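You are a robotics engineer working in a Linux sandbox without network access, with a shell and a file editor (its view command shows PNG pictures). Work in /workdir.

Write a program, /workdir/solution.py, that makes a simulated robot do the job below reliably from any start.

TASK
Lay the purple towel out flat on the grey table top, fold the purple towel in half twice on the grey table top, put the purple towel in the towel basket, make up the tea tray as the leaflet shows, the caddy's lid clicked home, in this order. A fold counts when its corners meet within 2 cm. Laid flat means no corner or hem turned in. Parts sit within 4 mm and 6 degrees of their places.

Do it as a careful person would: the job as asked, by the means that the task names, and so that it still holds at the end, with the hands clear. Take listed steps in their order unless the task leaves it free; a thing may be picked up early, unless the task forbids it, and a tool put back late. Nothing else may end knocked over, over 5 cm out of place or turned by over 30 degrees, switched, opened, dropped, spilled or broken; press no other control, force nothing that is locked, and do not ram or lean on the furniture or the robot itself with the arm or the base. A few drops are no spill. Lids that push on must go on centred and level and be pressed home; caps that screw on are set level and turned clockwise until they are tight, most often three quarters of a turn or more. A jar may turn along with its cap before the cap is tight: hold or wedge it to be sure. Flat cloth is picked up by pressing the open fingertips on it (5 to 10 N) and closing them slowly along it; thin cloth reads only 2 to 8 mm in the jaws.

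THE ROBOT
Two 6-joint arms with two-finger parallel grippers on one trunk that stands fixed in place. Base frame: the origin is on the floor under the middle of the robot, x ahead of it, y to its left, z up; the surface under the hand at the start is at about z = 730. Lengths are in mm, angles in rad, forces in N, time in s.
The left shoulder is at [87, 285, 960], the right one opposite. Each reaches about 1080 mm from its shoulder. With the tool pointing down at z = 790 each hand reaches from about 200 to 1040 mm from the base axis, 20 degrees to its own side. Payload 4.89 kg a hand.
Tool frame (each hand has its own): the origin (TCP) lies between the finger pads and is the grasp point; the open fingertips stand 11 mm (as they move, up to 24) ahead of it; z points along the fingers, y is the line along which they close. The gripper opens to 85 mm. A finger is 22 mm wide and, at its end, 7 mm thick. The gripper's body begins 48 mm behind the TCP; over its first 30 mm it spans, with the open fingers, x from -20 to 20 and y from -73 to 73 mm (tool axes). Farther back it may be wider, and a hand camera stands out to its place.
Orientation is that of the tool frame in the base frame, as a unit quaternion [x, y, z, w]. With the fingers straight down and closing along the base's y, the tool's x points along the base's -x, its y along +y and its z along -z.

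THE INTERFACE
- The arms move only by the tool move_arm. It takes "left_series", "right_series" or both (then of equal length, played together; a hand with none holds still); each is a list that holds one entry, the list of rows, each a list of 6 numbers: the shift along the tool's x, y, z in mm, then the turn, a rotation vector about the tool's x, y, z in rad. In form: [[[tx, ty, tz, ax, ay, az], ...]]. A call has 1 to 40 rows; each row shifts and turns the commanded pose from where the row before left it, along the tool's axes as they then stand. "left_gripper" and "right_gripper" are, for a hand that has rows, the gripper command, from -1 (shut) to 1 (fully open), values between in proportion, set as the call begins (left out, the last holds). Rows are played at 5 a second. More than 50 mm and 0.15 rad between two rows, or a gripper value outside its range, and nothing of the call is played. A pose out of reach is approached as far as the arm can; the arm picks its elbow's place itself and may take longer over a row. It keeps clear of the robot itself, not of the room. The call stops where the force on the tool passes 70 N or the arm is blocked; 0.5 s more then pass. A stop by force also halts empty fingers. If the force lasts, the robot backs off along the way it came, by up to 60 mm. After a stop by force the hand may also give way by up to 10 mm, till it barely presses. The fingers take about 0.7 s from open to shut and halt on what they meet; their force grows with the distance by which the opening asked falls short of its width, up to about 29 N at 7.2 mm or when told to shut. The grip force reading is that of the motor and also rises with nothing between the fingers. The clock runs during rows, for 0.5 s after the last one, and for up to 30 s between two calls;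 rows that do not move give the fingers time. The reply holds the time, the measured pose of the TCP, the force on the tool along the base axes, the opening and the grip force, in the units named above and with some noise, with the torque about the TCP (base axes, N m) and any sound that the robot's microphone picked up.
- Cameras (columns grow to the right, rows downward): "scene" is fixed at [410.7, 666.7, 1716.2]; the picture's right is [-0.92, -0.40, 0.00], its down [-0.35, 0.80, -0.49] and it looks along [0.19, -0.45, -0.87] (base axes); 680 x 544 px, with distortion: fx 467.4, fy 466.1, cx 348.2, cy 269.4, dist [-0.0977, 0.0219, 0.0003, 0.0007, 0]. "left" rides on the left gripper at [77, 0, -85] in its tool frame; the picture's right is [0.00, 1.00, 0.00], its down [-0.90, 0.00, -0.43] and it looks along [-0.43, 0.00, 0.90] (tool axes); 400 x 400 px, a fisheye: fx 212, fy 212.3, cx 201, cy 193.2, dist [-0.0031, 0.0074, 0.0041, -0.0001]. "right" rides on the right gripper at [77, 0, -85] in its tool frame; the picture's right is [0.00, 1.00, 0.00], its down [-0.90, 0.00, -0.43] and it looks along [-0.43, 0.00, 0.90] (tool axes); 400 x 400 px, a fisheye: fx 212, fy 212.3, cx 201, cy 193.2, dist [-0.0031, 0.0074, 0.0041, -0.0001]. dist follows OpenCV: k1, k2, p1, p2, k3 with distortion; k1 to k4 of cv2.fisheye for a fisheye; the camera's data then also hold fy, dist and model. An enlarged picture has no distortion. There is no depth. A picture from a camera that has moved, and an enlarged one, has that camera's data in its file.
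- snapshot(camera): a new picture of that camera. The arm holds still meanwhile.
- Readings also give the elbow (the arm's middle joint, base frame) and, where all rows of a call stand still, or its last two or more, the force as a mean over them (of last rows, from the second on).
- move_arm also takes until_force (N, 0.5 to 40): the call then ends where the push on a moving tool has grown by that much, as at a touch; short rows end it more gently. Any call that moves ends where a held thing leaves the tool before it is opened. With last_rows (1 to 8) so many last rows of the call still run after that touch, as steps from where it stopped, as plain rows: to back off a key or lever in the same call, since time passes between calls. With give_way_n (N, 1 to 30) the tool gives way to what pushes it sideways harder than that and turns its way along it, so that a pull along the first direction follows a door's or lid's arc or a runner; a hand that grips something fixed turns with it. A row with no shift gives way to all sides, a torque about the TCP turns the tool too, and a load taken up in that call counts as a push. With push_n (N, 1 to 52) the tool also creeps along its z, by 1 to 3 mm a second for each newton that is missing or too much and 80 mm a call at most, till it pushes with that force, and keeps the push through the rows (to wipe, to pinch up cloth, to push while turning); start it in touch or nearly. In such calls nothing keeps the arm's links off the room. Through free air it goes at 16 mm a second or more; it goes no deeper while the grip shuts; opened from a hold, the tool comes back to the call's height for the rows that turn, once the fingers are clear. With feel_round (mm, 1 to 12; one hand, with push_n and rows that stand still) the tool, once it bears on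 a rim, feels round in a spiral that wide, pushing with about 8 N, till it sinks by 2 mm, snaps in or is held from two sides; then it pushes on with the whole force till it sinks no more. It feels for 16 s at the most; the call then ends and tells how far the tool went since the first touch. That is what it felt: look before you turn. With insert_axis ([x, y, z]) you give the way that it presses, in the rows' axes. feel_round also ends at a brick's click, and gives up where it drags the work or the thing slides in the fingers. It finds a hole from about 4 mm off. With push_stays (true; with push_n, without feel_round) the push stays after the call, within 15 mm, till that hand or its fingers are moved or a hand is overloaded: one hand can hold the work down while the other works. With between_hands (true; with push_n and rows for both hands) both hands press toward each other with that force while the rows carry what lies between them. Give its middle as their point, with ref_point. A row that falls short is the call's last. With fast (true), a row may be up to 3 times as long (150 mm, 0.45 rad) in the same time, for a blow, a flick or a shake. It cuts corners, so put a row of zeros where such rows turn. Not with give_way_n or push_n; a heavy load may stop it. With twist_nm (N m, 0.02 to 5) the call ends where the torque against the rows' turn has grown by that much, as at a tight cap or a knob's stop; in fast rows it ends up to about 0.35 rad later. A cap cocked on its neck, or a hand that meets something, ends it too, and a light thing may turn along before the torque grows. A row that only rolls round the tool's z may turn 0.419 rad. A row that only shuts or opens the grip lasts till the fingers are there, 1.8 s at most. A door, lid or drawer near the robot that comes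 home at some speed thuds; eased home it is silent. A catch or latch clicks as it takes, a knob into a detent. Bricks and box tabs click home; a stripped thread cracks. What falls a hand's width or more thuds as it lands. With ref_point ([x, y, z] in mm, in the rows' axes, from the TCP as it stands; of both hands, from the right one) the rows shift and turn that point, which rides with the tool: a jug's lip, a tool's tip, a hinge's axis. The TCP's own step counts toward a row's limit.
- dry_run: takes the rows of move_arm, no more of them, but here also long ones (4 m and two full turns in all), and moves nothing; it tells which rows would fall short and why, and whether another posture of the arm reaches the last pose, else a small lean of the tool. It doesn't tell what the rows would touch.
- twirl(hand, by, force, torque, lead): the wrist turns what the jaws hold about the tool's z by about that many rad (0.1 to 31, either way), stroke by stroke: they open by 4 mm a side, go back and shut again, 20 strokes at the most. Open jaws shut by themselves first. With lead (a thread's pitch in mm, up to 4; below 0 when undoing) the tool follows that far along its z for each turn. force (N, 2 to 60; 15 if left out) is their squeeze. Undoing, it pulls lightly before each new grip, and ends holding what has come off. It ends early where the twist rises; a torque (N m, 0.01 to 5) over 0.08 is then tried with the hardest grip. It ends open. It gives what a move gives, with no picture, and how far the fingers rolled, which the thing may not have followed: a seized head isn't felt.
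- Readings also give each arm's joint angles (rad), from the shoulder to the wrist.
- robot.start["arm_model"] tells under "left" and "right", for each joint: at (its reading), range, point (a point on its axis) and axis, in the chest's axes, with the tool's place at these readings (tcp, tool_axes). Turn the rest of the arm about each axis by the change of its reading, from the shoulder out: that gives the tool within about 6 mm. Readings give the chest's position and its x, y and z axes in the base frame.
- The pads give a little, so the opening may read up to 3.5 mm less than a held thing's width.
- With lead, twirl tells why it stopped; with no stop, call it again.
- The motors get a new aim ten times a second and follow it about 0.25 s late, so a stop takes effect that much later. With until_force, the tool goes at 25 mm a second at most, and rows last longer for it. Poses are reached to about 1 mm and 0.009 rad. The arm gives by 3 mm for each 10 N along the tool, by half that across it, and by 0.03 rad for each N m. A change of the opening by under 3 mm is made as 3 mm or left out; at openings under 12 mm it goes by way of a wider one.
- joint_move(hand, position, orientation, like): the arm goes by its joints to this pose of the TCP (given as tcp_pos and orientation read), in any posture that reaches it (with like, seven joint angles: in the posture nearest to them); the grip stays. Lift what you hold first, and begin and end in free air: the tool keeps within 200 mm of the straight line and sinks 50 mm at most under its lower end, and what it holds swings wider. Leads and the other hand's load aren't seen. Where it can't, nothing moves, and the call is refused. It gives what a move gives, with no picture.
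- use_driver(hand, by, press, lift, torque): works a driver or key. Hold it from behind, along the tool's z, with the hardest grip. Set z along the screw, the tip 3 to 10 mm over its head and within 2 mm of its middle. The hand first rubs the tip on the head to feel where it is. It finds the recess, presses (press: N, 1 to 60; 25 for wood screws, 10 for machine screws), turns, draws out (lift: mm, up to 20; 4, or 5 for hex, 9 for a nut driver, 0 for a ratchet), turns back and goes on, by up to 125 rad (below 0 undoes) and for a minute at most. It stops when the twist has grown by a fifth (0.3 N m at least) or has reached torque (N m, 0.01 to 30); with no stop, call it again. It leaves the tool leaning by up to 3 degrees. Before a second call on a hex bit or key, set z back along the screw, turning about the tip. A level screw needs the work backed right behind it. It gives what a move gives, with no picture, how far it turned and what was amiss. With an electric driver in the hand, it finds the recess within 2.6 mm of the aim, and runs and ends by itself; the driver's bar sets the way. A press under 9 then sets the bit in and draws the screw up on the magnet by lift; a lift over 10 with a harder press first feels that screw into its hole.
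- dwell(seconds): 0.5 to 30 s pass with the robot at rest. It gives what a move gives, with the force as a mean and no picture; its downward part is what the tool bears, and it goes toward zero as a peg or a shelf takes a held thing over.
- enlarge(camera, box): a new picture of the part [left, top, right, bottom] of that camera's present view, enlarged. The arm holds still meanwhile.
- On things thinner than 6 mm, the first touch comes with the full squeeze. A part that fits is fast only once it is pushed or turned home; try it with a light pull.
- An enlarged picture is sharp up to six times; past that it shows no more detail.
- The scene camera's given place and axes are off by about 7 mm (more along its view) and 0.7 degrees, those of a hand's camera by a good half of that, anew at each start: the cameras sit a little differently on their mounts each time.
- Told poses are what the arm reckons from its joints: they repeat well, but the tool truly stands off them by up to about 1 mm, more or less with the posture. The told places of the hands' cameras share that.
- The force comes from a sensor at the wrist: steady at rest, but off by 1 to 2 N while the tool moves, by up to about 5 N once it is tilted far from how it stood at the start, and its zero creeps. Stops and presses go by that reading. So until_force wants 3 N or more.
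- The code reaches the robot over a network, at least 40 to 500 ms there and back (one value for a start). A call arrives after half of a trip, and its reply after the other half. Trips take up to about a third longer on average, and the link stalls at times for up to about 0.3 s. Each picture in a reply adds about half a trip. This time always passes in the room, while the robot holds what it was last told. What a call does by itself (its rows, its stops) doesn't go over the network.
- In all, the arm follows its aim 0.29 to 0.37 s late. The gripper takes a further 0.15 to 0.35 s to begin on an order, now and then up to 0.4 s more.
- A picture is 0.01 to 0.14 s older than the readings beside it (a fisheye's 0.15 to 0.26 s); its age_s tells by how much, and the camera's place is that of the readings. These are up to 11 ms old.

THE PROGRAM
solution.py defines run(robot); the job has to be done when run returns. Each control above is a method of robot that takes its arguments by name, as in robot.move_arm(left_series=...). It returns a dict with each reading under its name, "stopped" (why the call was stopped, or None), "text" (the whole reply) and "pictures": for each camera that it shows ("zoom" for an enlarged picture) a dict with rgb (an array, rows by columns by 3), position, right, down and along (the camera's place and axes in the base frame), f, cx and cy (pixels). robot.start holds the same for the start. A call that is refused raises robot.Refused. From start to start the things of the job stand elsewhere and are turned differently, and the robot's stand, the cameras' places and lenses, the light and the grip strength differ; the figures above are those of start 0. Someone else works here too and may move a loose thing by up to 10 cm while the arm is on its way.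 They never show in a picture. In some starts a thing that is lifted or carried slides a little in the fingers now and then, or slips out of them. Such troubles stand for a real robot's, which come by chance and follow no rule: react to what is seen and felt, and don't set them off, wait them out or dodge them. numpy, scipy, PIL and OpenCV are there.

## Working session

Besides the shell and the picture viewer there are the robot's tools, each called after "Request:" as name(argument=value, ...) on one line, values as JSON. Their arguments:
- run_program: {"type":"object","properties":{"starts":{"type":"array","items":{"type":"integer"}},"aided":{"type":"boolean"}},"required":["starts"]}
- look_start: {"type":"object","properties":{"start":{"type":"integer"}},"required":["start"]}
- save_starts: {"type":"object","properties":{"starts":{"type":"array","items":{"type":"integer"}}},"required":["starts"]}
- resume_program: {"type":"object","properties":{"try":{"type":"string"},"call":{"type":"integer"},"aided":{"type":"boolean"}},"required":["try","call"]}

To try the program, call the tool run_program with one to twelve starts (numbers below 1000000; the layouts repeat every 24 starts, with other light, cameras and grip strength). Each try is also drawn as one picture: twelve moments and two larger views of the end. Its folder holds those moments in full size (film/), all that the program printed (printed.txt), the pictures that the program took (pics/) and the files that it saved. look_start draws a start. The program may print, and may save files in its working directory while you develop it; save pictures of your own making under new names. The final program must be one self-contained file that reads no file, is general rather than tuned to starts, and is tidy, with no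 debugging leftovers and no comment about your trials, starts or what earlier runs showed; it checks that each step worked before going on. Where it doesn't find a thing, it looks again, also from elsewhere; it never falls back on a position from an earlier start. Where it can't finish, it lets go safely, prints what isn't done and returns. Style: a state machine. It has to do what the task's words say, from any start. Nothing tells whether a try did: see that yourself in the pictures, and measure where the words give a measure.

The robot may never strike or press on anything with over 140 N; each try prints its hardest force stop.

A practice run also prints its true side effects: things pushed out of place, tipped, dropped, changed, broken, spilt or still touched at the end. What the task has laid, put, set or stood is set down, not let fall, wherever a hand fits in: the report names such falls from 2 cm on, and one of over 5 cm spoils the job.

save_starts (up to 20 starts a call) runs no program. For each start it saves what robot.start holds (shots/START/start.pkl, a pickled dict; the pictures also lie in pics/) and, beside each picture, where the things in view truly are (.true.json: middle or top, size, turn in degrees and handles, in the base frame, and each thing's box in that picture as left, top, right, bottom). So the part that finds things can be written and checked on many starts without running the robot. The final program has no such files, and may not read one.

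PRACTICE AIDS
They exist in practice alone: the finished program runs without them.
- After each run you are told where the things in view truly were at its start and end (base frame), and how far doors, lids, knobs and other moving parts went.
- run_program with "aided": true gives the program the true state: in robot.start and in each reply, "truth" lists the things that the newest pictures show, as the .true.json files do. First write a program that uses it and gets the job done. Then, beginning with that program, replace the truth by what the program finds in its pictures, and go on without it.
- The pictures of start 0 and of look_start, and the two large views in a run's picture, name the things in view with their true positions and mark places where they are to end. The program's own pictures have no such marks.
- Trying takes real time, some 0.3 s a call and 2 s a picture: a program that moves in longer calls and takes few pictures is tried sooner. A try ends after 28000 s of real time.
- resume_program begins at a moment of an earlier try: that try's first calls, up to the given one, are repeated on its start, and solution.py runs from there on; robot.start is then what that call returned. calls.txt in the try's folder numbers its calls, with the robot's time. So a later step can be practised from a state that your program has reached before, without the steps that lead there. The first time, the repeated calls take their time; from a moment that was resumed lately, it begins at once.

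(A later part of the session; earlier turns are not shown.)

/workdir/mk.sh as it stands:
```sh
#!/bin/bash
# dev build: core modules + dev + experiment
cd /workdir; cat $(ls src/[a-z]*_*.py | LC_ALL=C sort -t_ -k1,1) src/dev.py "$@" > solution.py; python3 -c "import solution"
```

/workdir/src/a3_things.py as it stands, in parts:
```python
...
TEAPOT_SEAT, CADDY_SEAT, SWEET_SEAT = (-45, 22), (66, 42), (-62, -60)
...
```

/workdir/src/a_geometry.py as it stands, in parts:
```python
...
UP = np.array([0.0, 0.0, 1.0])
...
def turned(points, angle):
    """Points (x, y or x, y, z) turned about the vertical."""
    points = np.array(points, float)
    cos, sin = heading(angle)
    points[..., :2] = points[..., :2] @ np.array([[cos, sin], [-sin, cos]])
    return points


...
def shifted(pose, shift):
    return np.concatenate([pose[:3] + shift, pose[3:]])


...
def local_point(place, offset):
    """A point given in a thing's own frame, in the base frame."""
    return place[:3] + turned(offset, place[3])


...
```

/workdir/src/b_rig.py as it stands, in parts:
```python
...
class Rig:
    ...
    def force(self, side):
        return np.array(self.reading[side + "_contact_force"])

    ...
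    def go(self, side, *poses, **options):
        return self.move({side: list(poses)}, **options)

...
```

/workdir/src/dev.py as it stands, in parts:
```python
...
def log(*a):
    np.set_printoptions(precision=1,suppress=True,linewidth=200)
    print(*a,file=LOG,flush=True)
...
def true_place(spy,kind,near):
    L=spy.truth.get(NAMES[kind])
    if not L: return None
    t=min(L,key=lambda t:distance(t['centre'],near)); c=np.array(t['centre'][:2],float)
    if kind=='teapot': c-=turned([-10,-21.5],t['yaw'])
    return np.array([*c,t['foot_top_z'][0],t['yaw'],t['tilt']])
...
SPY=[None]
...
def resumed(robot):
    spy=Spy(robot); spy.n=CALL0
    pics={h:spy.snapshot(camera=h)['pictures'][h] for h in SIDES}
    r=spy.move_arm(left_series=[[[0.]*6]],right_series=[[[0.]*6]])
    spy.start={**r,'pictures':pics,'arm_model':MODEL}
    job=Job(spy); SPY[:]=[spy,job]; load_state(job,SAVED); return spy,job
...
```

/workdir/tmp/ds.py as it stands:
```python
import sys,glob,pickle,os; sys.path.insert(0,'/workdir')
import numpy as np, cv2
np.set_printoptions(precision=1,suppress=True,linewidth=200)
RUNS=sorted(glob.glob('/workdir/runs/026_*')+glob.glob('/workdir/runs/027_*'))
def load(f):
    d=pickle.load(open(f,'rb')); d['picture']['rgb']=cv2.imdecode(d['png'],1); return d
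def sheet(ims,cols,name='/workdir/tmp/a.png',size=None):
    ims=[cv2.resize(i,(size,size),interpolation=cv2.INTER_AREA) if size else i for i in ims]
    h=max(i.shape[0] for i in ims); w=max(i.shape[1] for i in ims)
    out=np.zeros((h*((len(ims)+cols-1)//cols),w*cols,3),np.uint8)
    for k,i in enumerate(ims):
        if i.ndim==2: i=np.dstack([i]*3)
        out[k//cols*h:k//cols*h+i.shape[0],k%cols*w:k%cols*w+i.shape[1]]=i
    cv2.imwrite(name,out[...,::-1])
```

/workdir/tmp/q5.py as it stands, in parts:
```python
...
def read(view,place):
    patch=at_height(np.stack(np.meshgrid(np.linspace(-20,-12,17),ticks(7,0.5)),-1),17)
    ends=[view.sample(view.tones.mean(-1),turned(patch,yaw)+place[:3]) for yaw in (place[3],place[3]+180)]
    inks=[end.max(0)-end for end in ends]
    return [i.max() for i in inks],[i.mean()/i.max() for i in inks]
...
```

```bash
cd /workdir; for s in 104 117; do echo "--- $s"; grep -v "^   #" runs/050_start$s/log.txt | grep -E "PART|TROUBLE|seated|tipped|pecked|socket|real |seat |relay" | grep -v "^===" | head -70 | cut -c1-170; done
```

```text
--- 104
  * seat teapot [897.9 498.9 730.   63.5] left [905.2 477.3 797.1  18.5   0.  -28. ] [738.5 429.  738.  -96.1]
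  * socket large ring [ 1.1 -0.1]
  * seated teapot 4.65
  * pecked 0 1.2 5.15
  * pecked 180 1.2 6.45
  * pecked 90 1.2 5.95
  * pecked 270 1.2 0.95
PART teapot true off [0.8 0.4] z 738.0 yaw 0.0 tilt 0.0 tray err [0.6 1.4]
  * seat teapot [925.  343.  730.  263.5] left [947.3 338.5 797.1 438.5   0.  -28. ] [738.1 428.  738.  -96.1]
  * socket large ring [-0.1  3.2]
  * seated teapot 1.25
PART teapot true off [-0.8  0.1] z 738.0 yaw 2.0 tilt 0.0 tray err [1.2 1.3]
  * seat strainer [636.9 202.  730.    0. ] left [636.9 202.  781.4 345.    0.    0. ] [737.1 429.3 762.   40. ]
  * socket teapot [1.7 2.1]
  * seated strainer 2.5
PART strainer true off [-0.6  1.5] z 762.0 yaw 120.0 tilt 0.0 tray err [1.2 1.1]
  * seat strainer [765. 583. 730. 250.] left [765.  583.  781.4 385.    0.    0. ] [737.  429.6 762.  250. ]
  * socket teapot [1.  2.7]
  * seated strainer 3.4
PART strainer true off [-1.6 -0.5] z 762.0 yaw 106.0 tilt 0.0 tray err [1.4 1.3]
  * relay teapot lid [949.5 178.4 730.    0. ] left [949.4 178.4 774.7   0.   15.    0. ] [745. 183. 730. 350.]
  * seat teapot lid [745. 183. 730. 350.] left [745.  183.  772.6 350.    0.    0. ] [737.  430.2 793.   10. ]
  * socket strainer [0.8 1.4]
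  * seated teapot lid 0.0
PART teapot lid true off [-2.6  0.5] z 793.0 yaw -151.0 tilt 0.0 tray err [ 0.4 -0.1]
  * seat caddy [ 648.1 -152.8  730.     0. ] left [ 648.1 -152.8  778.4  330.     0.     0. ] [746.6 319.1 738.   30. ]
  * socket large ring [ 1.5 -0.3]
  * seated caddy 4.8
  * pecked 0 1.2 6.4
  * pecked 180 1.2 4.0
  * pecked 90 1.2 5.7
  * pecked 270 1.2 4.9
  * pecked 45 2 6.4
  * pecked 225 2 3.8
  * pecked 135 2 4.4
  * pecked 315 2 6.2
  * seat caddy [ 647.3 -150.2  730.     0. ] left [ 647.3 -150.2  778.4  330.     0.     0. ] [746.6 319.1 738.   30. ]
  * socket large ring [ 1.8 -0.2]
  * seated caddy 5.4
  * pecked 0 1.2 5.1
  * pecked 180 1.2 4.0
  * pecked 90 1.2 5.1
  * pecked 270 1.2 5.1
  * pecked 45 2 5.0
  * pecked 225 2 4.0
  * pecked 135 2 3.9
  * pecked 315 2 4.7
  * seat caddy [ 648.1 -149.5  730.     0. ] left [ 648.1 -149.5  778.4  330.     0.     0. ] [746.6 319.1 738.   30. ]
  * socket large ring [ 1.8 -0.5]
  * seated caddy 9.0
  * pecked 0 1.2 8.8
  * pecked 180 1.2 6.8
  * pecked 90 1.2 7.7
  * pecked 270 1.2 8.2
  * pecked 45 2 9.1
  * pecked 225 2 7.3
  * pecked 135 2 6.1
  * pecked 315 2 8.9
  * seat caddy [ 648.  -149.8  730.     0. ] left [ 648.  -149.8  778.4  330.     0.     0. ] [746.6 319.1 738.   30. ]
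  * TROUBLE assemble stopped in row 8 (left hand): the held thing left the tool; the commanded pose is now the measured one
  * relay caddy [673.  -63.9 730.    0. ] right [671.8 -65.1 781.3  45.   25.    0. ] [ 625. -117.  730.  330.]
  * seat caddy [ 625. -117.  730.  330.] left [ 625.  -117.   778.4  330.     0.     0. ] [746.6 319.1 738.    0. ]
  * TROUBLE assemble the caddy has slipped out
  * TROUBLE assemble the caddy was not found
  * TROUBLE assemble the caddy was not found
  * TROUBLE assemble the caddy was not found
real 1969.8645725250244
--- 117
  * seat teapot [877.3 465.  730.   15. ] left [873.4 487.5 797.1  10.    0.   28. ] [657.1 343.4 738.   84.3]
  * socket large ring [0.2 0.4]
  * tipped 4.01 [-1.2 -0.3  3.3]
  * seated teapot 5.38
  * pecked 0 1.2 5.78
  * pecked 180 1.2 6.28
  * pecked 90 1.2 6.68
  * pecked 270 1.2 6.18
  * pecked 45 2 5.48
  * pecked 225 2 6.78
  * pecked 135 2 6.68
  * pecked 315 2 5.48
  * seat teapot [878.5 466.2 730.   14.5] left [874.8 488.7 797.1   9.5   0.   28. ] [657.1 343.4 738.   84.3]
  * socket large ring [ 1.3 -0.7]
  * tipped 0.64 [-0.3 -1.2  0. ]
  * seated teapot 0.76
PART teapot true off [-0.5 -0.9] z 738.0 yaw -1.0 tilt 0.0 tray err [-1.2  0.4]
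  * relay strainer [930.5  97.9 730.    0. ] left [931.9  97.5 783.7 345.   15.    0. ] [852. 307. 730.  20.]
  * seat strainer [852. 307. 730.  20.] left [852.  307.  781.4 365.    0.    0. ] [660.6 341.6 762.   40. ]
  * socket teapot [-1.1 -0.3]
  * seated strainer 2.0
PART strainer true off [-0.2 -1.1] z 762.0 yaw 90.0 tilt 0.0 tray err [-1.2  0.3]
  * seat teapot lid [830.3 185.7 730.    0. ] left [830.3 185.7 772.6   0.    0.    0. ] [660.6 341.7 793.    0. ]
  * socket strainer [-0.7 -0.8]
  * seated teapot lid -0.4
PART teapot lid true off [-1.2 -1.1] z 793.0 yaw -152.0 tilt 0.0 tray err [-0.5  2.1]
  * seat caddy [548.    9.9 730.    0. ] left [548.    9.9 778.4 345.    0.    0. ] [649.3 452.3 738.   30. ]
  * socket large ring [-0.1  1.4]
  * seated caddy 3.7
  * pecked 0 1.2 3.7
  * pecked 180 1.2 0.2
PART caddy true off [-0.9 -1.4] z 738.0 yaw 38.0 tilt 0.0 tray err [0.2 1.4]
  * seat inner lid [ 575.7 -184.7  730.     0. ] left [ 575.7 -184.7  762.7  315.     0.     0. ] [648.5 452.9 796.   60. ]
  * socket caddy [ 0.5 -0.2]
  * seated inner lid 0.8
PART inner lid true off [-0.9 -1.4] z 796.0 yaw -85.0 tilt 0.0 tray err [0.4 1.2]
  * relay outer lid [ 634.9 -452.   730.     0. ] right [ 634.9 -452.   763.6  345.     0.     0. ] [ 552. -173.  730.   30.]
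  * seat outer lid [ 552. -173.  730.   30.] left [ 552.  -173.   763.6  315.     0.     0. ] [648.4 453.1 788.   90. ]
  * socket inner lid [ 0.3 -0.8]
  * seated outer lid 13.6
  * pecked 0 1.2 13.2
  * pecked 180 1.2 15.2
  * pecked 90 1.2 15.7
  * pecked 270 1.2 13.1
  * pecked 45 2 1.7
PART outer lid true off [ 0.1 -1.4] z 788.0 yaw 151.0 tilt 0.0 tray err [-0.1  1. ]
  * seat cup [607.7 134.3 730.    0. ] left [607.7 134.3 784.9 300.    0.    0. ] [736.2 394.6 738.   90. ]
  * socket small ring [1.1 0.2]
  * seated cup 4.6
  * pecked 0 1.2 4.9
  * pecked 180 1.2 4.3
  * pecked 90 1.2 0.2
PART cup true off [-0.1 -0.6] z 738.0 yaw 20.0 tilt 0.0 tray err [-0.6  1.2]
  * relay cup [ 920.7 -137.2  730.     0. ] right [ 921.8 -136.9  787.1   15.    15.     0. ] [ 592. -133.  730.    0.]
  * seat cup [ 592. -133.  730.    0.] left [ 592.  -133.   784.9  330.     0.     0. ] [727.6 460.4 738.  350. ]
  * socket small ring [ 1.2 -1.4]
  * seated cup 5.9
  * pecked 0 1.2 5.9
  * pecked 180 1.2 0.2
PART cup true off [ 0.2 -0.6] z 738.0 yaw -155.0 tilt 0.0 tray err [-2.1  0.6]
  * seat sweet [ 702.1 -166.5  730.   -94.9] left [ 703.9 -144.6  762.5  -94.9    0.     0. ] [741.6 317.5 738.   85.1]
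  * socket brackets [-1.4  0.5]
  * seated sweet 0.8
PART sweet true off [ 1.6 -2. ] z 738.0 yaw 0.0 tilt 0.0 tray err [-0.7 -1.4]
  * TROUBLE assemble the sweet is not properly between the fingers
  * TROUBLE assemble the sweet is not properly between the fingers
  * TROUBLE assemble the sweet is not properly between the fingers
  * TROUBLE assemble the sweet is not properly between the fingers
  * TROUBLE assemble the sweet is not properly between the fingers
real 2043.6354076862335
```

```bash
cd /workdir; for s in 97 100 112 119; do echo "--- $s"; grep -v "^   #" runs/050_start$s/log.txt | grep -E "PART|TROUBLE|seated|tipped|pecked|socket|real " | grep -v "^===" | head -42 | cut -c1-120 | awk '{ if ($2=="pecked") printf "p(%s,%s)=%s ", $3,$4,$5; else print }'; done; sed -n 1,12p runs/050_start104/calls.txt | cut -c1-300; ls runs/050_start104 | head -20
```

```text
--- 97
  * socket large ring [ 0.5 -0.5]
  * tipped 0.8 [-1.  -0.4 -1.5]
  * seated teapot 0.8
PART teapot true off [-0.3  0.1] z 738.0 yaw -2.0 tilt 0.0 tray err [1.1 0.3]
  * socket teapot [-0.8 -0.2]
  * seated strainer 5.7
PART strainer true off [-1.6 -0.5] z 762.0 yaw 46.0 tilt 0.0 tray err [ 3.5 -0.1]
  * socket strainer [ 1.5 -0.2]
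  * seated teapot lid 0.0
PART teapot lid true off [-1.6 -0.5] z 793.0 yaw -133.0 tilt 0.0 tray err [1.3 0.6]
  * socket large ring [2.7 2.6]
  * seated caddy 5.0
p(0,1.2)=5.7 p(180,1.2)=3.0 p(90,1.2)=4.5 p(270,1.2)=4.6 p(45,2)=5.7 p(225,2)=4.1 p(135,2)=3.9 p(315,2)=5.6   * socket large ring [2.7 2.6]
  * seated caddy 0.0
PART caddy true off [-0.5  1.8] z 738.0 yaw -11.0 tilt 0.0 tray err [2.  0.6]
  * socket caddy [1.1 1. ]
  * seated inner lid 2.1
PART inner lid true off [-0.5  0.8] z 796.0 yaw 94.0 tilt 0.0 tray err [2.2 0.6]
  * TROUBLE assemble the place for the outer lid is not where it was
  * TROUBLE assemble the place for the outer lid is not where it was
  * TROUBLE assemble the place for the outer lid is not where it was
  * TROUBLE assemble the place for the outer lid is not where it was
  * TROUBLE assemble the place for the outer lid is not where it was
real 1365.3634316921234
--- 100
  * socket large ring [0.1 0.8]
  * tipped 0.68 [ 1.6  0.7 -2.4]
  * seated teapot 0.54
PART teapot true off [-0.5  0.3] z 738.0 yaw -2.0 tilt 0.0 tray err [1.3 1.2]
  * socket teapot [1. 2.]
  * seated strainer 1.7
PART strainer true off [-0.5  0.5] z 762.0 yaw -33.0 tilt 0.0 tray err [2.2 0.9]
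  * socket strainer [2.7 1.9]
  * seated teapot lid -0.2
PART teapot lid true off [-0.5  1.5] z 793.0 yaw 23.0 tilt 0.0 tray err [1.3 1. ]
  * socket strainer [0.4 3.1]
  * seated teapot lid -0.4
PART teapot lid true off [-0.5  2.5] z 793.0 yaw 24.0 tilt 0.0 tray err [1.1 1. ]
  * socket strainer [0.5 3.7]
  * seated teapot lid 0.0
PART teapot lid true off [-0.5  3.5] z 793.0 yaw 24.0 tilt 0.0 tray err [1.6 1.1]
  * socket strainer [0.9 4.4]
  * seated teapot lid -0.2
PART teapot lid true off [-1.5  3.5] z 793.0 yaw 34.0 tilt 0.0 tray err [1.6 1.2]
  * socket strainer [0.9 5.1]
  * seated teapot lid -0.2
PART teapot lid true off [-0.5  3.5] z 793.0 yaw 44.0 tilt 0.0 tray err [1.3 1.2]
  * socket strainer [0.5 5.1]
  * seated teapot lid 0.3
PART teapot lid true off [-2.5  3.5] z 793.0 yaw 54.0 tilt 0.0 tray err [1.5 1.4]
  * socket strainer [0.7 4.9]
  * seated teapot lid 0.0
PART teapot lid true off [-1.5  3.5] z 793.0 yaw 64.0 tilt 0.0 tray err [1.1 1. ]
  * socket strainer [-0.1  4.8]
  * seated teapot lid 0.1
PART teapot lid true off [-1.5  3.5] z 793.0 yaw 74.0 tilt 0.0 tray err [1.7 1.1]
  * socket strainer [1.3 4.5]
  * seated teapot lid 0.2
PART teapot lid true off [-2.5  3.5] z 793.0 yaw 84.0 tilt 0.0 tray err [1.3 1.1]
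  * socket strainer [0.3 5. ]
  * seated teapot lid 0.0
PART teapot lid true off [-1.5  3.5] z 793.0 yaw 94.0 tilt 0.0 tray err [1.3 0.9]
  * socket strainer [0.7 4.5]
  * seated teapot lid 0.0
PART teapot lid true off [-1.5  3.5] z 793.0 yaw 104.0 tilt 0.0 tray err [1.6 1.1]
  * socket strainer [0.9 4.9]
  * seated teapot lid -0.2
--- 112
  * socket large ring [1.3 0.1]
  * tipped -0.42 [ 0.6 -0.6  0. ]
  * seated teapot 0.32
PART teapot true off [0.1 0.5] z 738.0 yaw 0.0 tilt 0.0 tray err [-0.1  1.3]
  * socket teapot [1.3 2.6]
  * seated strainer 1.9
PART strainer true off [0.4 1.1] z 762.0 yaw -54.0 tilt 0.0 tray err [-0.3  1.3]
real 359.7218654155731
--- 119
  * socket large ring [-0.1 -0.9]
  * tipped 1.32 [ 2.3  0.3 -1.7]
  * seated teapot 1.83
PART teapot true off [-0.2 -1.2] z 738.0 yaw 2.0 tilt 0.0 tray err [-0.1  2.4]
  * socket teapot [0.6 0.4]
  * seated strainer 2.8
PART strainer true off [ 1. -2.] z 762.0 yaw -163.0 tilt 0.0 tray err [0.7 2.4]
  * socket strainer [2.3 0.1]
  * seated teapot lid 0.0
PART teapot lid true off [ 1. -2.] z 793.0 yaw 80.0 tilt 0.0 tray err [-0.7  1. ]
  * socket large ring [-0.4 -1.2]
  * seated caddy 4.7
p(0,1.2)=5.1 p(180,1.2)=5.2 p(90,1.2)=3.5 p(270,1.2)=5.9 p(45,2)=4.0 p(225,2)=6.4 p(135,2)=0.5 PART caddy true off [-1. -1.] z 738.0 yaw -99.0 tilt 0.0 tray err [-0.2  1.8]
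  * TROUBLE assemble the inner lid is not properly between the fingers
  * socket caddy [-0.8  0.5]
  * seated inner lid 1.1
PART inner lid true off [-1. -1.] z 796.0 yaw 136.0 tilt 0.0 tray err [-0.4  2. ]
  * socket inner lid [-1.  -0.2]
  * seated outer lid 13.8
p(0,1.2)=13.5 p(180,1.2)=16.1 p(90,1.2)=12.8 p(270,1.2)=13.8 p(45,2)=1.5 PART outer lid true off [ 1. -1.] z 788.0 yaw 114.0 tilt 0.0 tray err [-0.4  2.2]
  * socket small ring [0.7 1.4]
  * seated cup 0.6
PART cup true off [ 0. -1.] z 738.0 yaw -142.0 tilt 0.0 tray err [-0.2  2.5]
  * socket small ring [0.2 1.7]
  * seated cup 0.6
PART cup true off [ 1. -1.] z 738.0 yaw 167.0 tilt 0.0 tray err [2.2 4.2]
  * socket small ring [3.  2.9]
  * seated cup 0.0
PART cup true off [ 1. -1.] z 738.0 yaw 168.0 tilt 0.0 tray err [1.2 4. ]
  * socket small ring [1.6 3.3]
1 3.0 s move_arm
2 5.6 s move_arm
3 5.8 s enlarge
4 9.9 s move_arm
5 10.2 s enlarge
6 13.9 s move_arm
7 14.1 s enlarge
8 16.8 s move_arm
9 17.1 s enlarge
10 19.8 s move_arm
11 20.0 s enlarge
12 23.2 s move_arm
calls.txt
film
film.png
log.txt
part1.pkl
part2.pkl
part3.pkl
part4.pkl
part5.pkl
pics
printed.txt
solution.py
state117.pkl
state136.pkl
state169.pkl
state184.pkl
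state202.pkl
state246.pkl
state290.pkl
state334.pkl
```

```bash
cd /workdir; ls runs/050_start97/pics | head -8; ls runs/050_start97/pics | wc -l; grep -n "seat caddy" runs/050_start97/log.txt | head -3; awk '/seat caddy/{c++} c==1' runs/050_start97/log.txt | cut -c1-190 | head -48
```

```text
000_left.json
000_left.png
000_right.json
000_right.png
000_scene.json
000_scene.png
002_zoom.json
002_zoom.png
232
156:  * seat caddy [ 606.8 -212.4  730.     0. ] right [ 606.8 -212.4  778.4   15.     0.     0. ] [574.7 302.2 738.   30. ]
215:  * seat caddy [ 607.2 -210.3  730.     0. ] right [ 607.2 -210.3  778.4   30.     0.     0. ] [574.7 302.2 738.   10. ]
  * seat caddy [ 606.8 -212.4  730.     0. ] right [ 606.8 -212.4  778.4   15.     0.     0. ] [574.7 302.2 738.   30. ]
   #123 245.9 r [607.6, -211.6, 892.8, 14.9, -0.1, 0.0] F[0.2, 0.2, 0.5] w80.5 g0.0 j-7   
   #124 enlarge {'camera': 'right', 'box': [139, 108, 261, 230]}
   #125 247.6 r [607.8, -209.0, 833.7, 14.9, -0.1, 0.0] F[-0.3, 0.0, -0.1] w80.5 g0.2 j-7   
   #126 enlarge {'camera': 'right', 'box': [121, 113, 277, 269]}
   #127 250.7 r [607.4, -209.3, 778.7, 14.9, -0.1, 0.0] F[-0.1, 0.1, 0.0] w80.5 g0.0 j-7 {'until_force': 6}  
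   #128 252.9 r [607.3, -209.4, 778.3, 14.9, -0.2, -0.1] F[0.0, -0.2, -0.2] w58.1 g28.4 j-7   
   #129 254.0 r [607.9, -209.0, 799.4, 14.9, -0.2, -0.1] F[0.0, -0.2, -1.0] w58.1 g29.1 j-7   
  * way [43, 59, 71, 73, 73, 73, 73, 73, 73, 73, 66, 71, 71, 71, 71, 59, 36, 23, 35, 35, 35, 48, 60]
   #130 257.4 l [370.1, 518.7, 1020.3, 0.3, -0.2, 0.0] F[0.7, -0.1, 1.1] w85.0 g0.0 j-42   
   #131 263.3 r [575.2, 303.0, 839.2, 44.9, -0.1, 0.0] F[-0.2, -0.2, -1.2] w58.1 g29.1 j1   
   #132 enlarge {'camera': 'right', 'box': [135, 116, 267, 248]}
  * socket large ring [2.7 2.6]
   #133 264.3 r [578.2, 306.1, 839.4, 44.9, 0.0, 0.0] F[0.0, -0.6, -1.1] w58.1 g28.7 j1   
   #134 265.4 r [578.3, 305.9, 811.1, 44.9, 0.0, 0.0] F[-0.2, 0.6, -1.0] w58.1 g28.3 j1   
   #135 267.8 r [577.9, 305.9, 791.7, 44.9, -0.1, 0.0] F[-0.5, 0.2, 0.5] w58.1 g28.6 j1 {'until_force': 4} stopped in row 9 (right hand): the force on the tool changed by as much as was aske
  * seated caddy 5.0
   #136 268.6 r [578.0, 305.6, 795.5, 44.9, -0.1, 0.0] F[-0.1, 0.5, -1.5] w58.1 g29.0 j1   
   #137 269.5 r [578.8, 306.5, 796.0, 44.9, -0.1, 0.0] F[-0.3, 0.4, -1.7] w58.1 g29.4 j1   
   #138 271.2 r [579.0, 306.5, 792.4, 44.9, 0.0, 0.0] F[-0.4, 0.2, 0.6] w58.1 g28.9 j1 {'until_force': 4} stopped in row 5 (right hand): the force on the tool changed by as much as was asked
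  * pecked 0 1.2 5.7
   #139 272.1 r [579.0, 306.5, 796.2, 44.9, -0.1, 0.0] F[-0.2, 0.2, -1.4] w58.1 g28.5 j1   
   #140 272.9 r [577.1, 303.9, 796.9, 44.9, 0.0, 0.0] F[0.5, -0.1, -1.1] w58.1 g28.4 j1   
   #141 274.8 r [576.7, 303.9, 789.7, 44.9, -0.1, 0.0] F[-0.9, 0.3, -0.7] w58.1 g27.9 j1 {'until_force': 4} stopped in row 6 (right hand): the force on the tool changed by as much as was ask
  * pecked 180 1.2 3.0
   #142 275.7 r [576.8, 303.9, 794.3, 44.9, 0.0, 0.0] F[0.1, 0.4, -1.0] w58.1 g28.5 j1   
   #143 276.6 r [577.2, 305.7, 793.7, 45.4, -0.1, 0.0] F[-0.2, 0.2, -1.0] w58.1 g29.1 j1   
   #144 278.5 r [577.4, 305.4, 791.2, 45.4, 0.0, 0.0] F[-0.2, -0.4, 0.3] w58.1 g28.4 j1 {'until_force': 4} stopped in row 7 (right hand): the force on the tool changed by as much as was aske
  * pecked 90 1.2 4.5
   #145 279.4 r [577.1, 305.5, 794.7, 45.4, -0.1, 0.0] F[-0.3, 0.1, -1.3] w58.1 g28.2 j1   
   #146 280.3 r [577.7, 304.9, 795.4, 44.9, -0.1, 0.0] F[-0.3, 0.5, -1.3] w58.1 g28.7 j1   
   #147 281.9 r [577.9, 304.9, 791.3, 44.9, -0.1, 0.0] F[-0.6, 0.1, 0.1] w58.1 g28.7 j1 {'until_force': 4} stopped in row 5 (right hand): the force on the tool changed by as much as was aske
  * pecked 270 1.2 4.6
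   #148 282.7 r [577.6, 304.8, 795.2, 44.9, -0.1, 0.0] F[-0.1, 0.0, -1.0] w58.1 g28.7 j1   
   #149 283.6 r [577.6, 307.1, 795.8, 44.9, -0.1, 0.0] F[0.0, 0.0, -1.0] w58.1 g28.3 j1   
   #150 285.1 r [577.9, 307.1, 792.4, 44.9, 0.0, 0.0] F[-0.3, -0.4, 0.7] w58.1 g28.4 j1 {'until_force': 4} stopped in row 5 (right hand): the force on the tool changed by as much as was aske
  * pecked 45 2 5.7
   #151 286.1 r [577.8, 307.1, 796.2, 44.9, -0.1, 0.0] F[-0.1, 0.7, -1.0] w58.1 g28.7 j1   
   #152 286.9 r [577.8, 303.4, 796.5, 44.9, 0.0, 0.0] F[-0.4, 0.4, -0.8] w58.1 g28.5 j1   
   #153 288.8 r [577.7, 303.2, 790.8, 44.9, -0.1, 0.0] F[-0.9, 0.7, 0.1] w58.1 g28.5 j1 {'until_force': 4} stopped in row 6 (right hand): the force on the tool changed by as much as was aske
  * pecked 225 2 4.1
   #154 289.7 r [577.7, 302.7, 795.0, 44.9, 0.4, -0.2] F[-0.4, 0.4, -0.8] w58.1 g28.4 j1   
   #155 290.6 r [575.9, 305.2, 795.0, 44.9, 0.4, -0.2] F[-0.1, 0.3, -1.5] w58.1 g28.9 j1   
   #156 292.4 r [576.1, 304.8, 790.6, 44.9, 0.4, -0.0] F[-0.2, -0.6, 0.0] w58.1 g28.7 j1 {'until_force': 4} stopped in row 6 (right hand): the force on the tool changed by as much as was ask
  * pecked 135 2 3.9
   #157 293.2 r [575.8, 304.7, 794.6, 44.9, 0.4, -0.0] F[-0.2, 0.5, -1.2] w58.1 g28.6 j1   
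   #158 294.1 r [579.1, 304.8, 795.1, 45.4, -0.1, 0.0] F[0.0, 0.4, -0.8] w58.1 g28.8 j0   
   #159 295.6 r [579.2, 305.2, 792.3, 45.4, 0.0, 0.0] F[0.2, 0.1, -0.1] w58.1 g28.6 j0 {'until_force': 4} stopped in row 4 (right hand): the force on the tool changed by as much as was asked
```

```bash
cd /workdir; cat res.sh; grep -n "^===" runs/050_start97/log.txt | head -8; cat > exp/p1.py <<'E'
def probe(spy,side,pose,start,foot):
    rig=SPY[1].rig
    rig.go(side,shifted(pose,UP*start),speed=60,wait=4)
    F0,M0=rig.force(side),np.array(rig.reading[side+'_moment'])
    hs=np.arange(start-1,-6,-1.0)
    rig.go(side,*[shifted(pose,UP*h) for h in hs],until_force=3)
    early=rig.pose(side)[2]-pose[2]; out=[]
    for d in (0,0.8):
        rig.go(side,shifted(rig.aims[side],-UP*d),wait=4)
        F,M=rig.force(side)-F0,(np.array(rig.reading[side+'_moment'])-M0)*1000
        c=np.array([-M[1]-foot*F[0],M[0]-foot*F[1]])/max(F[2],.3)
        out.append((F.round(1).tolist(),M.round().tolist(),turned(c,-pose[3]).round().tolist()))
    at=turned(rig.pose(side)[:2]-BASE[0][:2],-pose[3])
    rig.go(side,shifted(rig.pose(side),UP*(start-early)),speed=40)
    log('PROBE',at,'early %.1f'%early,out)
    return early,c
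BASE=[None]
def truth_now(spy,side,kind,seat):
    rig=SPY[1].rig
    spy.snapshot(camera=side); t=true_place(spy,kind,seat); tt=true_place(spy,'tray',seat)
    log('TRUE',t,'tcp',rig.pose(side),'seat',local_point(tt[:4],(*CADDY_SEAT,8)))
def run(robot):
    spy,job=resumed(robot); rig=job.rig; side='right'
    pose=shifted(rig.pose(side),-UP*24.4); BASE[0]=pose
    truth_now(spy,side,'caddy',pose)
    for off in [(0,0),(-2,0),(-4,0),(-2,2),(-2,-2),(2,0),(0,3),(0,-3),(-6,0),(-1,0),(-3,0)]:
        probe(spy,side,shifted(pose,turned((*off,0),pose[3])),9,48)
    truth_now(spy,side,'caddy',pose)
E
./res.sh 050_start97 134 exp/p1.py
```

```text
#!/bin/bash
# res.sh RUN CALL exp.py : dev build with the saved state of that call embedded
cd /workdir; python3 - "$1" "$2" <<'PY' > tmp/state.py
import sys,pickle,base64
s=pickle.load(open('/workdir/shots/0/start.pkl','rb'))
print('SAVED=pickle.loads(__import__("base64").b64decode(%r))'%base64.b64encode(open(f'/workdir/runs/{sys.argv[1]}/state{sys.argv[2]}.pkl','rb').read()))
print('MODEL=pickle.loads(__import__("base64").b64decode(%r))'%base64.b64encode(pickle.dumps(s['arm_model'])))
print('CALL0=',sys.argv[2])
PY
./mk.sh tmp/state.py "${@:3}"
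2:=== survey call 0 real 0
55:=== return_tray call 49 real 186
58:=== assemble call 51 real 207
86:=== assemble call 71 real 256
111:=== assemble call 89 real 298
130:=== assemble call 104 real 353
155:=== assemble call 122 real 418
214:=== assemble call 167 real 569Traceback (most recent call last):
  File "<stdin>", line 3, in <module>
FileNotFoundError: [Errno 2] No such file or directory: '/workdir/runs/050_start97/state134.pkl'
```

```bash
cd /workdir; cp runs/050_start97/state122.pkl runs/050_start97/state134.pkl; ./res.sh 050_start97 134 exp/p1.py
```

```text
(no output)
```

Request:
resume_program(try="050_start97", call=134, aided=true)

```text
start 97: the program ran to its end; ended at 356 s after 60 calls; force stops 0; side effects: chaki caddy is still touched; picture: runs/051_start97/film.png
truly, at the start (base frame, mm): purple towel middle [680.0, -80.0, 749.0], its own corners [[588.0, -34.0, 733.0], [633.0, -139.0, 733.0], [658.0, -202.0, 738.0], [801.0, 30.0, 738.0]], 34% lying open; grey table top top [858.0, -80.0, 730.0], turned -90.0 degrees; chaki basket top [764.0, -460.0, 734.0], turned -91.0 degrees; lacquer tea tray middle [635.0, 355.0, 740.0], turned -172.0 degrees; clay teapot middle [926.0, 285.0, 762.0], turned 130.0 degrees; tea strainer middle [738.0, 75.0, 749.0], turned -173.0 degrees; clay teapot lid middle [863.0, 0.0, 744.0], turned 35.0 degrees; copper caddy middle [607.0, -211.0, 762.0], turned 167.0 degrees; inner caddy lid middle [725.0, -278.0, 739.0], turned -132.0 degrees; celadon cup middle [649.0, 92.0, 758.0], turned -55.0 degrees; celadon cup middle [551.0, -82.0, 758.0], turned 67.0 degrees; wrapped sweet middle [816.0, -175.0, 738.0], turned -12.0 degrees; outer caddy lid middle [561.0, -444.0, 745.0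], turned -115.0 degrees; towel basket middle [764.0, -460.0, 744.0], turned -91.0 degrees
truly, at the end (base frame, mm): purple towel middle [680.0, -80.0, 749.0], its own corners [[588.0, -34.0, 733.0], [633.0, -139.0, 733.0], [658.0, -202.0, 738.0], [801.0, 30.0, 738.0]], 34% lying open; grey table top top [858.0, -80.0, 730.0], turned -90.0 degrees; chaki basket top [764.0, -460.0, 734.0], turned -91.0 degrees; lacquer tea tray middle [636.0, 353.0, 740.0], turned -172.0 degrees; clay teapot middle [691.0, 360.0, 770.0], turned -174.0 degrees; tea strainer middle [682.0, 337.0, 781.0], turned -126.0 degrees; clay teapot lid middle [682.0, 337.0, 807.0], turned 55.0 degrees; copper caddy middle [577.0, 303.0, 778.0], turned -163.0 degrees; inner caddy lid middle [725.0, -278.0, 739.0], turned -132.0 degrees; celadon cup middle [649.0, 92.0, 758.0], turned -55.0 degrees; celadon cup middle [551.0, -82.0, 758.0], turned 67.0 degrees; wrapped sweet middle [816.0, -175.0, 738.0], turned -12.0 degrees; outer caddy lid middle [561.0, -444.0, 745.0], turned -115.0 degrees
```

```bash
cd /workdir; d=$(ls -d runs/051*); grep -E "PROBE|TRUE|Trace|Error" $d/log.txt
```

```text
TRUE [ 578.  305.  762. -163.    0.] tcp [578.3 305.9 810.9  44.9  -0.1   0. ] seat [576.5 302.2 738. ]
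PROBE [-0.1  0.2] early 5.5 [([-0.7, -0.3, 0.4], [20.0, -30.0, 0.0], [173.0, -51.0]), ([-0.3, -0.3, 0.6], [10.0, 10.0, 0.0], [34.0, 24.0])]
PROBE [-1.7  0.6] early 3.9 [([0.4, -0.2, 1.3], [-30.0, 100.0, 0.0], [-76.0, 54.0]), ([0.3, -0.3, 1.1], [-10.0, 100.0, 10.0], [-71.0, 76.0])]
PROBE [-3.7 -0.4] early 0.0 [([0.0, 0.2, 1.2], [-20.0, 0.0, 30.0], [-17.0, -17.0]), ([-0.1, 0.3, 1.2], [-40.0, -20.0, 40.0], [-17.0, -47.0])]
PROBE [-2.5  1.5] early 3.6 [([0.4, -0.8, 1.1], [0.0, 20.0, -10.0], [-1.0, 50.0]), ([1.4, -2.6, 1.8], [-30.0, -30.0, -10.0], [23.0, 52.0])]
PROBE [-2.3 -1.1] early 4.1 [([-0.5, -0.5, 1.0], [20.0, 70.0, 20.0], [-2.0, 64.0]), ([-2.0, 0.5, 1.7], [80.0, 80.0, 40.0], [30.0, 17.0])]
PROBE [ 2.3 -0.3] early 6.0 [([-0.3, 0.1, 1.6], [-30.0, -30.0, 20.0], [4.0, -35.0]), ([-0.4, 0.0, 1.5], [-20.0, -50.0, 20.0], [23.0, -42.0])]
PROBE [-0.1  2.5] early 6.0 [([0.1, 0.5, 1.7], [-40.0, -20.0, 0.0], [-20.0, -33.0]), ([0.0, 0.3, 1.8], [-10.0, -20.0, 0.0], [-2.0, -17.0])]
PROBE [ 0.1 -2.6] early 5.9 [([-0.1, -0.2, 1.2], [20.0, -70.0, -10.0], [62.0, -27.0]), ([-0.2, 0.0, 1.2], [-10.0, -80.0, 0.0], [47.0, -59.0])]
PROBE [-5.6 -0.4] early 4.7 [([0.1, 0.7, 1.0], [-40.0, -40.0, 0.0], [-27.0, -77.0]), ([0.7, 1.7, 3.0], [-10.0, -50.0, 10.0], [-18.0, -25.0])]
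PROBE [-2.2  0.2] early 3.6 [([0.4, 0.0, 0.0], [0.0, 50.0, 20.0], [-163.0, 163.0]), ([0.6, -0.2, -0.1], [10.0, 90.0, 20.0], [-234.0, 326.0])]
PROBE [-2.3 -0.3] early 3.5 [([0.0, -0.4, -0.5], [50.0, 20.0, -20.0], [116.0, 210.0]), ([0.2, -0.2, -0.2], [20.0, 30.0, 0.0], [-24.0, 163.0])]
TRUE [ 577.  303.  746. -163.    0.] tcp [577.  304.1 794.4  44.9   0.    0. ] seat [576.5 302.2 738. ]
```

```bash
cd /workdir; cat src/a2_view.py; cat tmp/lp.py
```

```text
# ------------------------------------------------------------------ pictures

# Colours as a range of hue and a least saturation, both taken against the table's grey.
COLOURS = {"purple": (-100, -35, 0.15), "red": (-30, 15, 0.14), "clay": (5, 32, 0.18),
           "copper": (32, 60, 0.22), "warm": (10, 110, 0.16), "yellow": (55, 110, 0.16),
           "green": (120, 205, 0.11)}
# Greys as a greatest saturation; steel takes on some colour from what it mirrors.
GREYS = {"plain": 0.17, "steel": 0.3}


class View:
    """A picture with its camera, corrected for how the camera sits on its mount."""

    def __init__(self, picture, mount=np.zeros(6), grey=None):
        self.picture = picture
        self.rgb = np.asarray(picture["rgb"])
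        axes = np.array([picture["right"], picture["down"], picture["along"]], float).T
        self.position = picture["position"] + axes @ mount[:3]
        self.axes = axes @ rotation(np.radians(mount[3:]))
        self.focal = np.array([picture["f"], picture.get("fy", picture["f"])], float)
        self.middle = np.array([picture["cx"], picture["cy"]], float)
        self.fisheye = picture["dist"] if picture.get("model") == "fisheye" else None
        self.tones = np.log(cv2.GaussianBlur(self.rgb.astype(np.float32), (0, 0), 0.8) + 12)
        self.grey = self._commonest_grey() if grey is None else grey
        self.masks = {}

    def _commonest_grey(self):
        tones = self.tones.reshape(-1, 3)
        tones = tones[tones[:, 1] > np.median(tones[:, 1]) - 0.3]
        tints = -np.diff(tones, axis=1)
        tint = np.array([0.05, 0.09])
        for window in (0.22, 0.12, 0.06, 0.04):
            apart = np.linalg.norm(tints - tint, axis=1)
            near = apart <= max(window, apart.min())
            tint = np.median(tints[near], 0)
        return np.median(tones[near, 1]) + np.array([tint[0], 0, -tint[1]])

    def mask(self, colour):
        """Where the picture has one of COLOURS or GREYS, is "dark", or has "no ..." of these."""
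        if colour not in self.masks:
            red, green, blue = np.moveaxis(self.tones - self.grey, -1, 0)
            saturation = np.hypot(red - green, green - blue)
            if colour.startswith("no "):
                found = self.mask(colour[3:]) == 0
            elif colour == "dark":
                found = green < -0.55
            elif colour in GREYS:
                found = saturation < GREYS[colour]
            else:
                first, last, least = COLOURS[colour]
                hue = np.degrees(np.arctan2(green - blue, red - green))
                found = ((hue - first) % 360 < last - first) & (saturation > least)
            self.masks[colour] = found.astype(np.float32)
        return self.masks[colour]

    def project(self, points):
        local = (np.asarray(points, float) - self.position) @ self.axes
        if self.fisheye is None:
            return local[..., :2] / np.maximum(local[..., 2:], 1e-3) * self.focal + self.middle
        off_axis = np.linalg.norm(local[..., :2], axis=-1, keepdims=True) + 1e-9
        angle = np.arctan2(off_axis, local[..., 2:])
        bent = angle * np.polyval([*self.fisheye[::-1], 1], angle ** 2)
        return local[..., :2] / off_axis * bent * self.focal + self.middle

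    def sample(self, image, points):
        """An image's values where points appear in it; zero outside of it."""
        pixels = self.project(points).astype(np.float32).reshape(-1, points.shape[-2], 2)
        image = np.asarray(image, np.float32)
        values = [cv2.remap(image, pixels[first:first + 30000], None, cv2.INTER_LINEAR)
                  for first in range(0, len(pixels), 30000)]
        return np.concatenate(values).reshape(points.shape[:-1] + image.shape[2:])

    def shows(self, points, margin=2):
        pixels = self.project(points)
        return np.all((pixels > margin) & (pixels < self.rgb.shape[0] - 1 - margin), -1)

    def share(self, colour, points):
        """The share of points that have a colour; zero unless half of them are in view."""
        seen = self.shows(points).sum(-1)
        having = self.sample(self.mask(colour), points).sum(-1)
        return np.where(2 * seen >= points.shape[-2], having / np.maximum(seen, 1), 0)

    def edge_strength(self, points, normals, blur, signed=False):
        """How clearly the picture changes (if signed: brightens) along the normals, up to 1."""
        ahead, behind = points + normals * blur, points - normals * blur
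        step = self.sample(self.tones, ahead) - self.sample(self.tones, behind)
        step = step.mean(-1) if signed else np.linalg.norm(step, axis=-1)
        return step / (np.abs(step) + 0.2) * self.shows(ahead) * self.shows(behind)

    def fit(self, shape, place, span, turn_span=0.0, depth_span=4.0):
        """Move a shape's outline onto the picture's edges, coarse to fine. A place is (x, y, z, yaw).

        Gives the place at its first height, how clear the edges are, and how much
        farther along the line of sight the outline's size says that it is.
        """
        outline = shape.outline
        lift = UP * outline[0, :, 2].mean()
        middle, yaw, depth = place[:3] + lift, place[3], 0.0
        sight = np.linalg.norm(middle - self.position)
        pixel = sight / self.focal[0]
        size = np.linalg.norm(outline[0, :, :2], axis=-1).max()
        step = min(span / 4, 1.2 + size / 100)
        while True:
            turn_step, depth_step = np.degrees(step / size), step * sight / size / 2
            grid = np.meshgrid(ticks(span, step), ticks(span, step))
            middles = middle + at_height(np.stack(grid, -1).reshape(-1, 2), 0.0)
            trials = []
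            for turn, deeper in product(yaw + ticks(turn_span, turn_step),
                                        depth + ticks(depth_span, depth_step)):
                points, normals = turned(outline, turn)
                origins = middles + (middles - self.position) * deeper / sight - lift
                scores = self.edge_strength(points + origins[:, None], normals,
                                            max(step * 0.7, pixel), shape.signed).mean(-1)
                trials.append((scores.max(), tuple(middles[scores.argmax()]), turn, deeper))
            score, middle, yaw, depth = max(trials)
            if step < 0.2:
                break
            span, turn_span, depth_span = step, min(turn_step, turn_span), min(depth_step, depth_span)
            step /= 2.5
        points, normals = turned(outline, yaw)
        points = points + middle + (middle - self.position) * depth / sight - lift
        clutter = self.edge_strength(points, turned(normals, 90), pixel, shape.signed).mean()
        return np.array([*(middle - lift), yaw]), score - clutter, depth

    def find(self, shape, centre, radius, count=1):
        """The best places of a shape round a point (x, y, z of its foot), with their scores."""
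        grid = np.meshgrid(*[ticks(radius, shape.spacing)] * 2)
        spots = centre[:3] + at_height(np.stack(grid, -1).reshape(-1, 2), 0.0)
        spots = spots[self.shows(spots + UP * shape.outline[0, :, 2].mean())]
        found = []
        for yaw in np.arange(0, shape.period or 1, shape.turn_step or 1):
            left, merit = spots, np.ones(len(spots))
            for colour, points, least in shape.patches:
                if len(left):
                    share = self.share(colour, turned(points, yaw) + left[:, None])
                    left, merit = left[share >= least], (merit * np.minimum(share / least, 1.25))[share >= least]
            if len(left):
                points, normals = turned(shape.outline, yaw)
                merit *= self.edge_strength(points + left[:, None], normals,
                                            shape.spacing * 0.6, shape.signed).mean(-1)
                found += [(value, *spot, yaw) for value, spot in zip(merit, left)]
        found = np.array(sorted(found, reverse=True)).reshape(-1, 5)[:, 1:]
        results = []
        while len(found) and len(results) < count + 2:
            place, score, _ = self.fit(shape, found[0], shape.spacing * 1.2, shape.turn_step)
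            results.append((place, score))
            found = found[(np.linalg.norm(found[:, :2] - found[0, :2], axis=1) > shape.spacing * 2.5)
                          | (np.abs(wrap(found[:, 3] - found[0, 3])) > 45)]
        best = []
        for place, score in sorted(results, key=lambda result: -result[1]):
            if score > shape.least_score and all(distance(place, other) > 40 for other, _ in best):
                best.append((place, score))
        return best[:count]


def ticks(span, step):
    count = np.ceil(span / step - 1e-6)
    return np.linspace(-span, span, int(2 * count + 1))


def circle(radius, z, centre=(0, 0), count=48):
    """An outline: points and the normals at them."""
    normals = at_height(heading(np.arange(count) * 360 / count), 0.0)
    return np.array([normals * radius + [*centre, z], normals])


def rectangle(half, z, centre=(0, 0), spacing=8.0, corner=3.0):
    sides = []
    for quarter in range(4):
        depth, length = half[quarter % 2], half[1 - quarter % 2] - corner
        along = np.linspace(-length, length, int(2 * length / spacing) + 2)
        sides.append(turned([[(depth, y, z) for y in along], [(1, 0, 0)] * len(along)], 90 * quarter))
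    outline = joined(*sides)
    outline[0, :, :2] += centre
    return outline


def dark_ring(inner, outer, z, centre):
    inside = circle(inner, z, centre, 24)
    return joined(np.array([inside[0], -inside[1]]), circle(outer, z, centre, 24))


def joined(*outlines):
    return np.concatenate(outlines, 1)


def ring(inner, outer, z, count=24):
    """Points spread evenly over a level ring or disc."""
    order = np.arange(count)
    radii = np.sqrt(inner ** 2 + (outer ** 2 - inner ** 2) * (order + 0.5) / count)
    return at_height(heading(order * 137.5) * radii[:, None], z)


def line(start, end, count=8):
    return np.linspace(start, end, count, dtype=float)


@dataclass
class Shape:
    """How a thing looks from above: its edges, and patches of (colour, points, least share)."""

    outline: np.ndarray
    patches: list
    signed: bool = False
    least_score: float = 0.25
    spacing: float = 4.0
    period: float = 0.0
    turn_step: float = 0.0


"""load any picture of a run as a View, with the run's mounts"""
from ds import *
from solution import *
import json,re
def lines(run): return open(f'/workdir/runs/{run}/log.txt').read().split('\n')
def state_at(run,n):
    ns=sorted(int(f.split('state')[-1][:-4]) for f in glob.glob(f'/workdir/runs/{run}/state*.pkl'))
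    return pickle.load(open(f'/workdir/runs/{run}/state{max([k for k in ns if k<=n] or ns[:1])}.pkl','rb'))
def pic(run,n):
    calls=[int(m[1]) for l in lines(run) for m in [re.match(r'   #(\d+) enlarge',l)] if m]
    files=sorted(glob.glob(f'/workdir/runs/{run}/pics/*_zoom.json'),key=lambda f:int(os.path.basename(f).split('_')[0]))
    f=files[calls.index(n)+len(files)-len(calls)]
    d=json.load(open(f)); d['rgb']=np.ascontiguousarray(cv2.imread(f[:-4]+'png')[...,::-1])
    d['position']=np.array(d['position'])
    l=next(l for l in lines(run) if l.startswith(f'   #{n} enlarge')); side='left' if "'left'" in l else 'right'
    s=state_at(run,n); v=View(d,s[1][side],s[2][side]); v.side=side; v.state=s; return v
def before(run,pattern,back=1):
    """(call no of the enlarge before each line matching, line)"""
    out=[]; calls=[]
    for l in lines(run):
        m=re.match(r'   #(\d+) enlarge',l)
        if m: calls.append(int(m[1]))
        elif re.search(pattern,l) and len(calls)>=back: out.append((calls[-back],l))
    return out
def draw(v,pts,col=(0,255,0),im=None,size=None):
    im=v.rgb.copy() if im is None else im
    for p in v.project(np.asarray(pts,float).reshape(-1,3)): cv2.circle(im,(int(round(p[0]*16)),int(round(p[1]*16))),20,col,-1,cv2.LINE_AA,4)
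    return im
def label(im,t,size):
    im=cv2.resize(im,(size,size),interpolation=cv2.INTER_AREA); cv2.putText(im,t,(2,14),0,0.5,(255,255,0)); return im
R48=[os.path.basename(r) for r in sorted(glob.glob('/workdir/runs/048_*'))]
```

```bash
cd /workdir; python3 - <<'E'
import cv2,numpy as np,re,glob
def calls(run,pat,n=1):
    L=open(f'runs/{run}/log.txt').read().split('\n'); out=[]
    for i,l in enumerate(L):
        if re.search(pat,l):
            for j in range(i,0,-1):
                m=re.match(r'\s+#(\d+) enlarge',L[j])
                if m: out.append(int(m.group(1))); break
    return out
ims=[]
for run,pat,k in [('050_start97','socket large',1),('050_start104','socket large',2),('050_start117','socket large',0),('050_start98','socket small',0),('050_start97','place for the outer lid',0),('050_start119','socket inner lid',0)]:
    c=calls(run,pat)[k]; im=cv2.imread(f'runs/{run}/pics/{c:03d}_zoom.png'); im=cv2.resize(im,(440,440)); cv2.putText(im,f'{run[4:]} {c}',(5,20),0,.6,(0,255,255),2); ims.append(im)
cv2.imwrite('tmp/a.png',np.vstack([np.hstack(ims[:3]),np.hstack(ims[3:])]))
E
```

```text
[ WARN:0@0.008] global loadsave.cpp:275 findDecoder imread_('runs/050_start97/pics/132_zoom.png'): can't open/read file: check file path/integrity
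Traceback (most recent call last):
  File "<stdin>", line 12, in <module>
cv2.error: OpenCV(4.12.0) /io/opencv/modules/imgproc/src/resize.cpp:4208: error: (-215:Assertion failed) !ssize.empty() in function 'resize'
```

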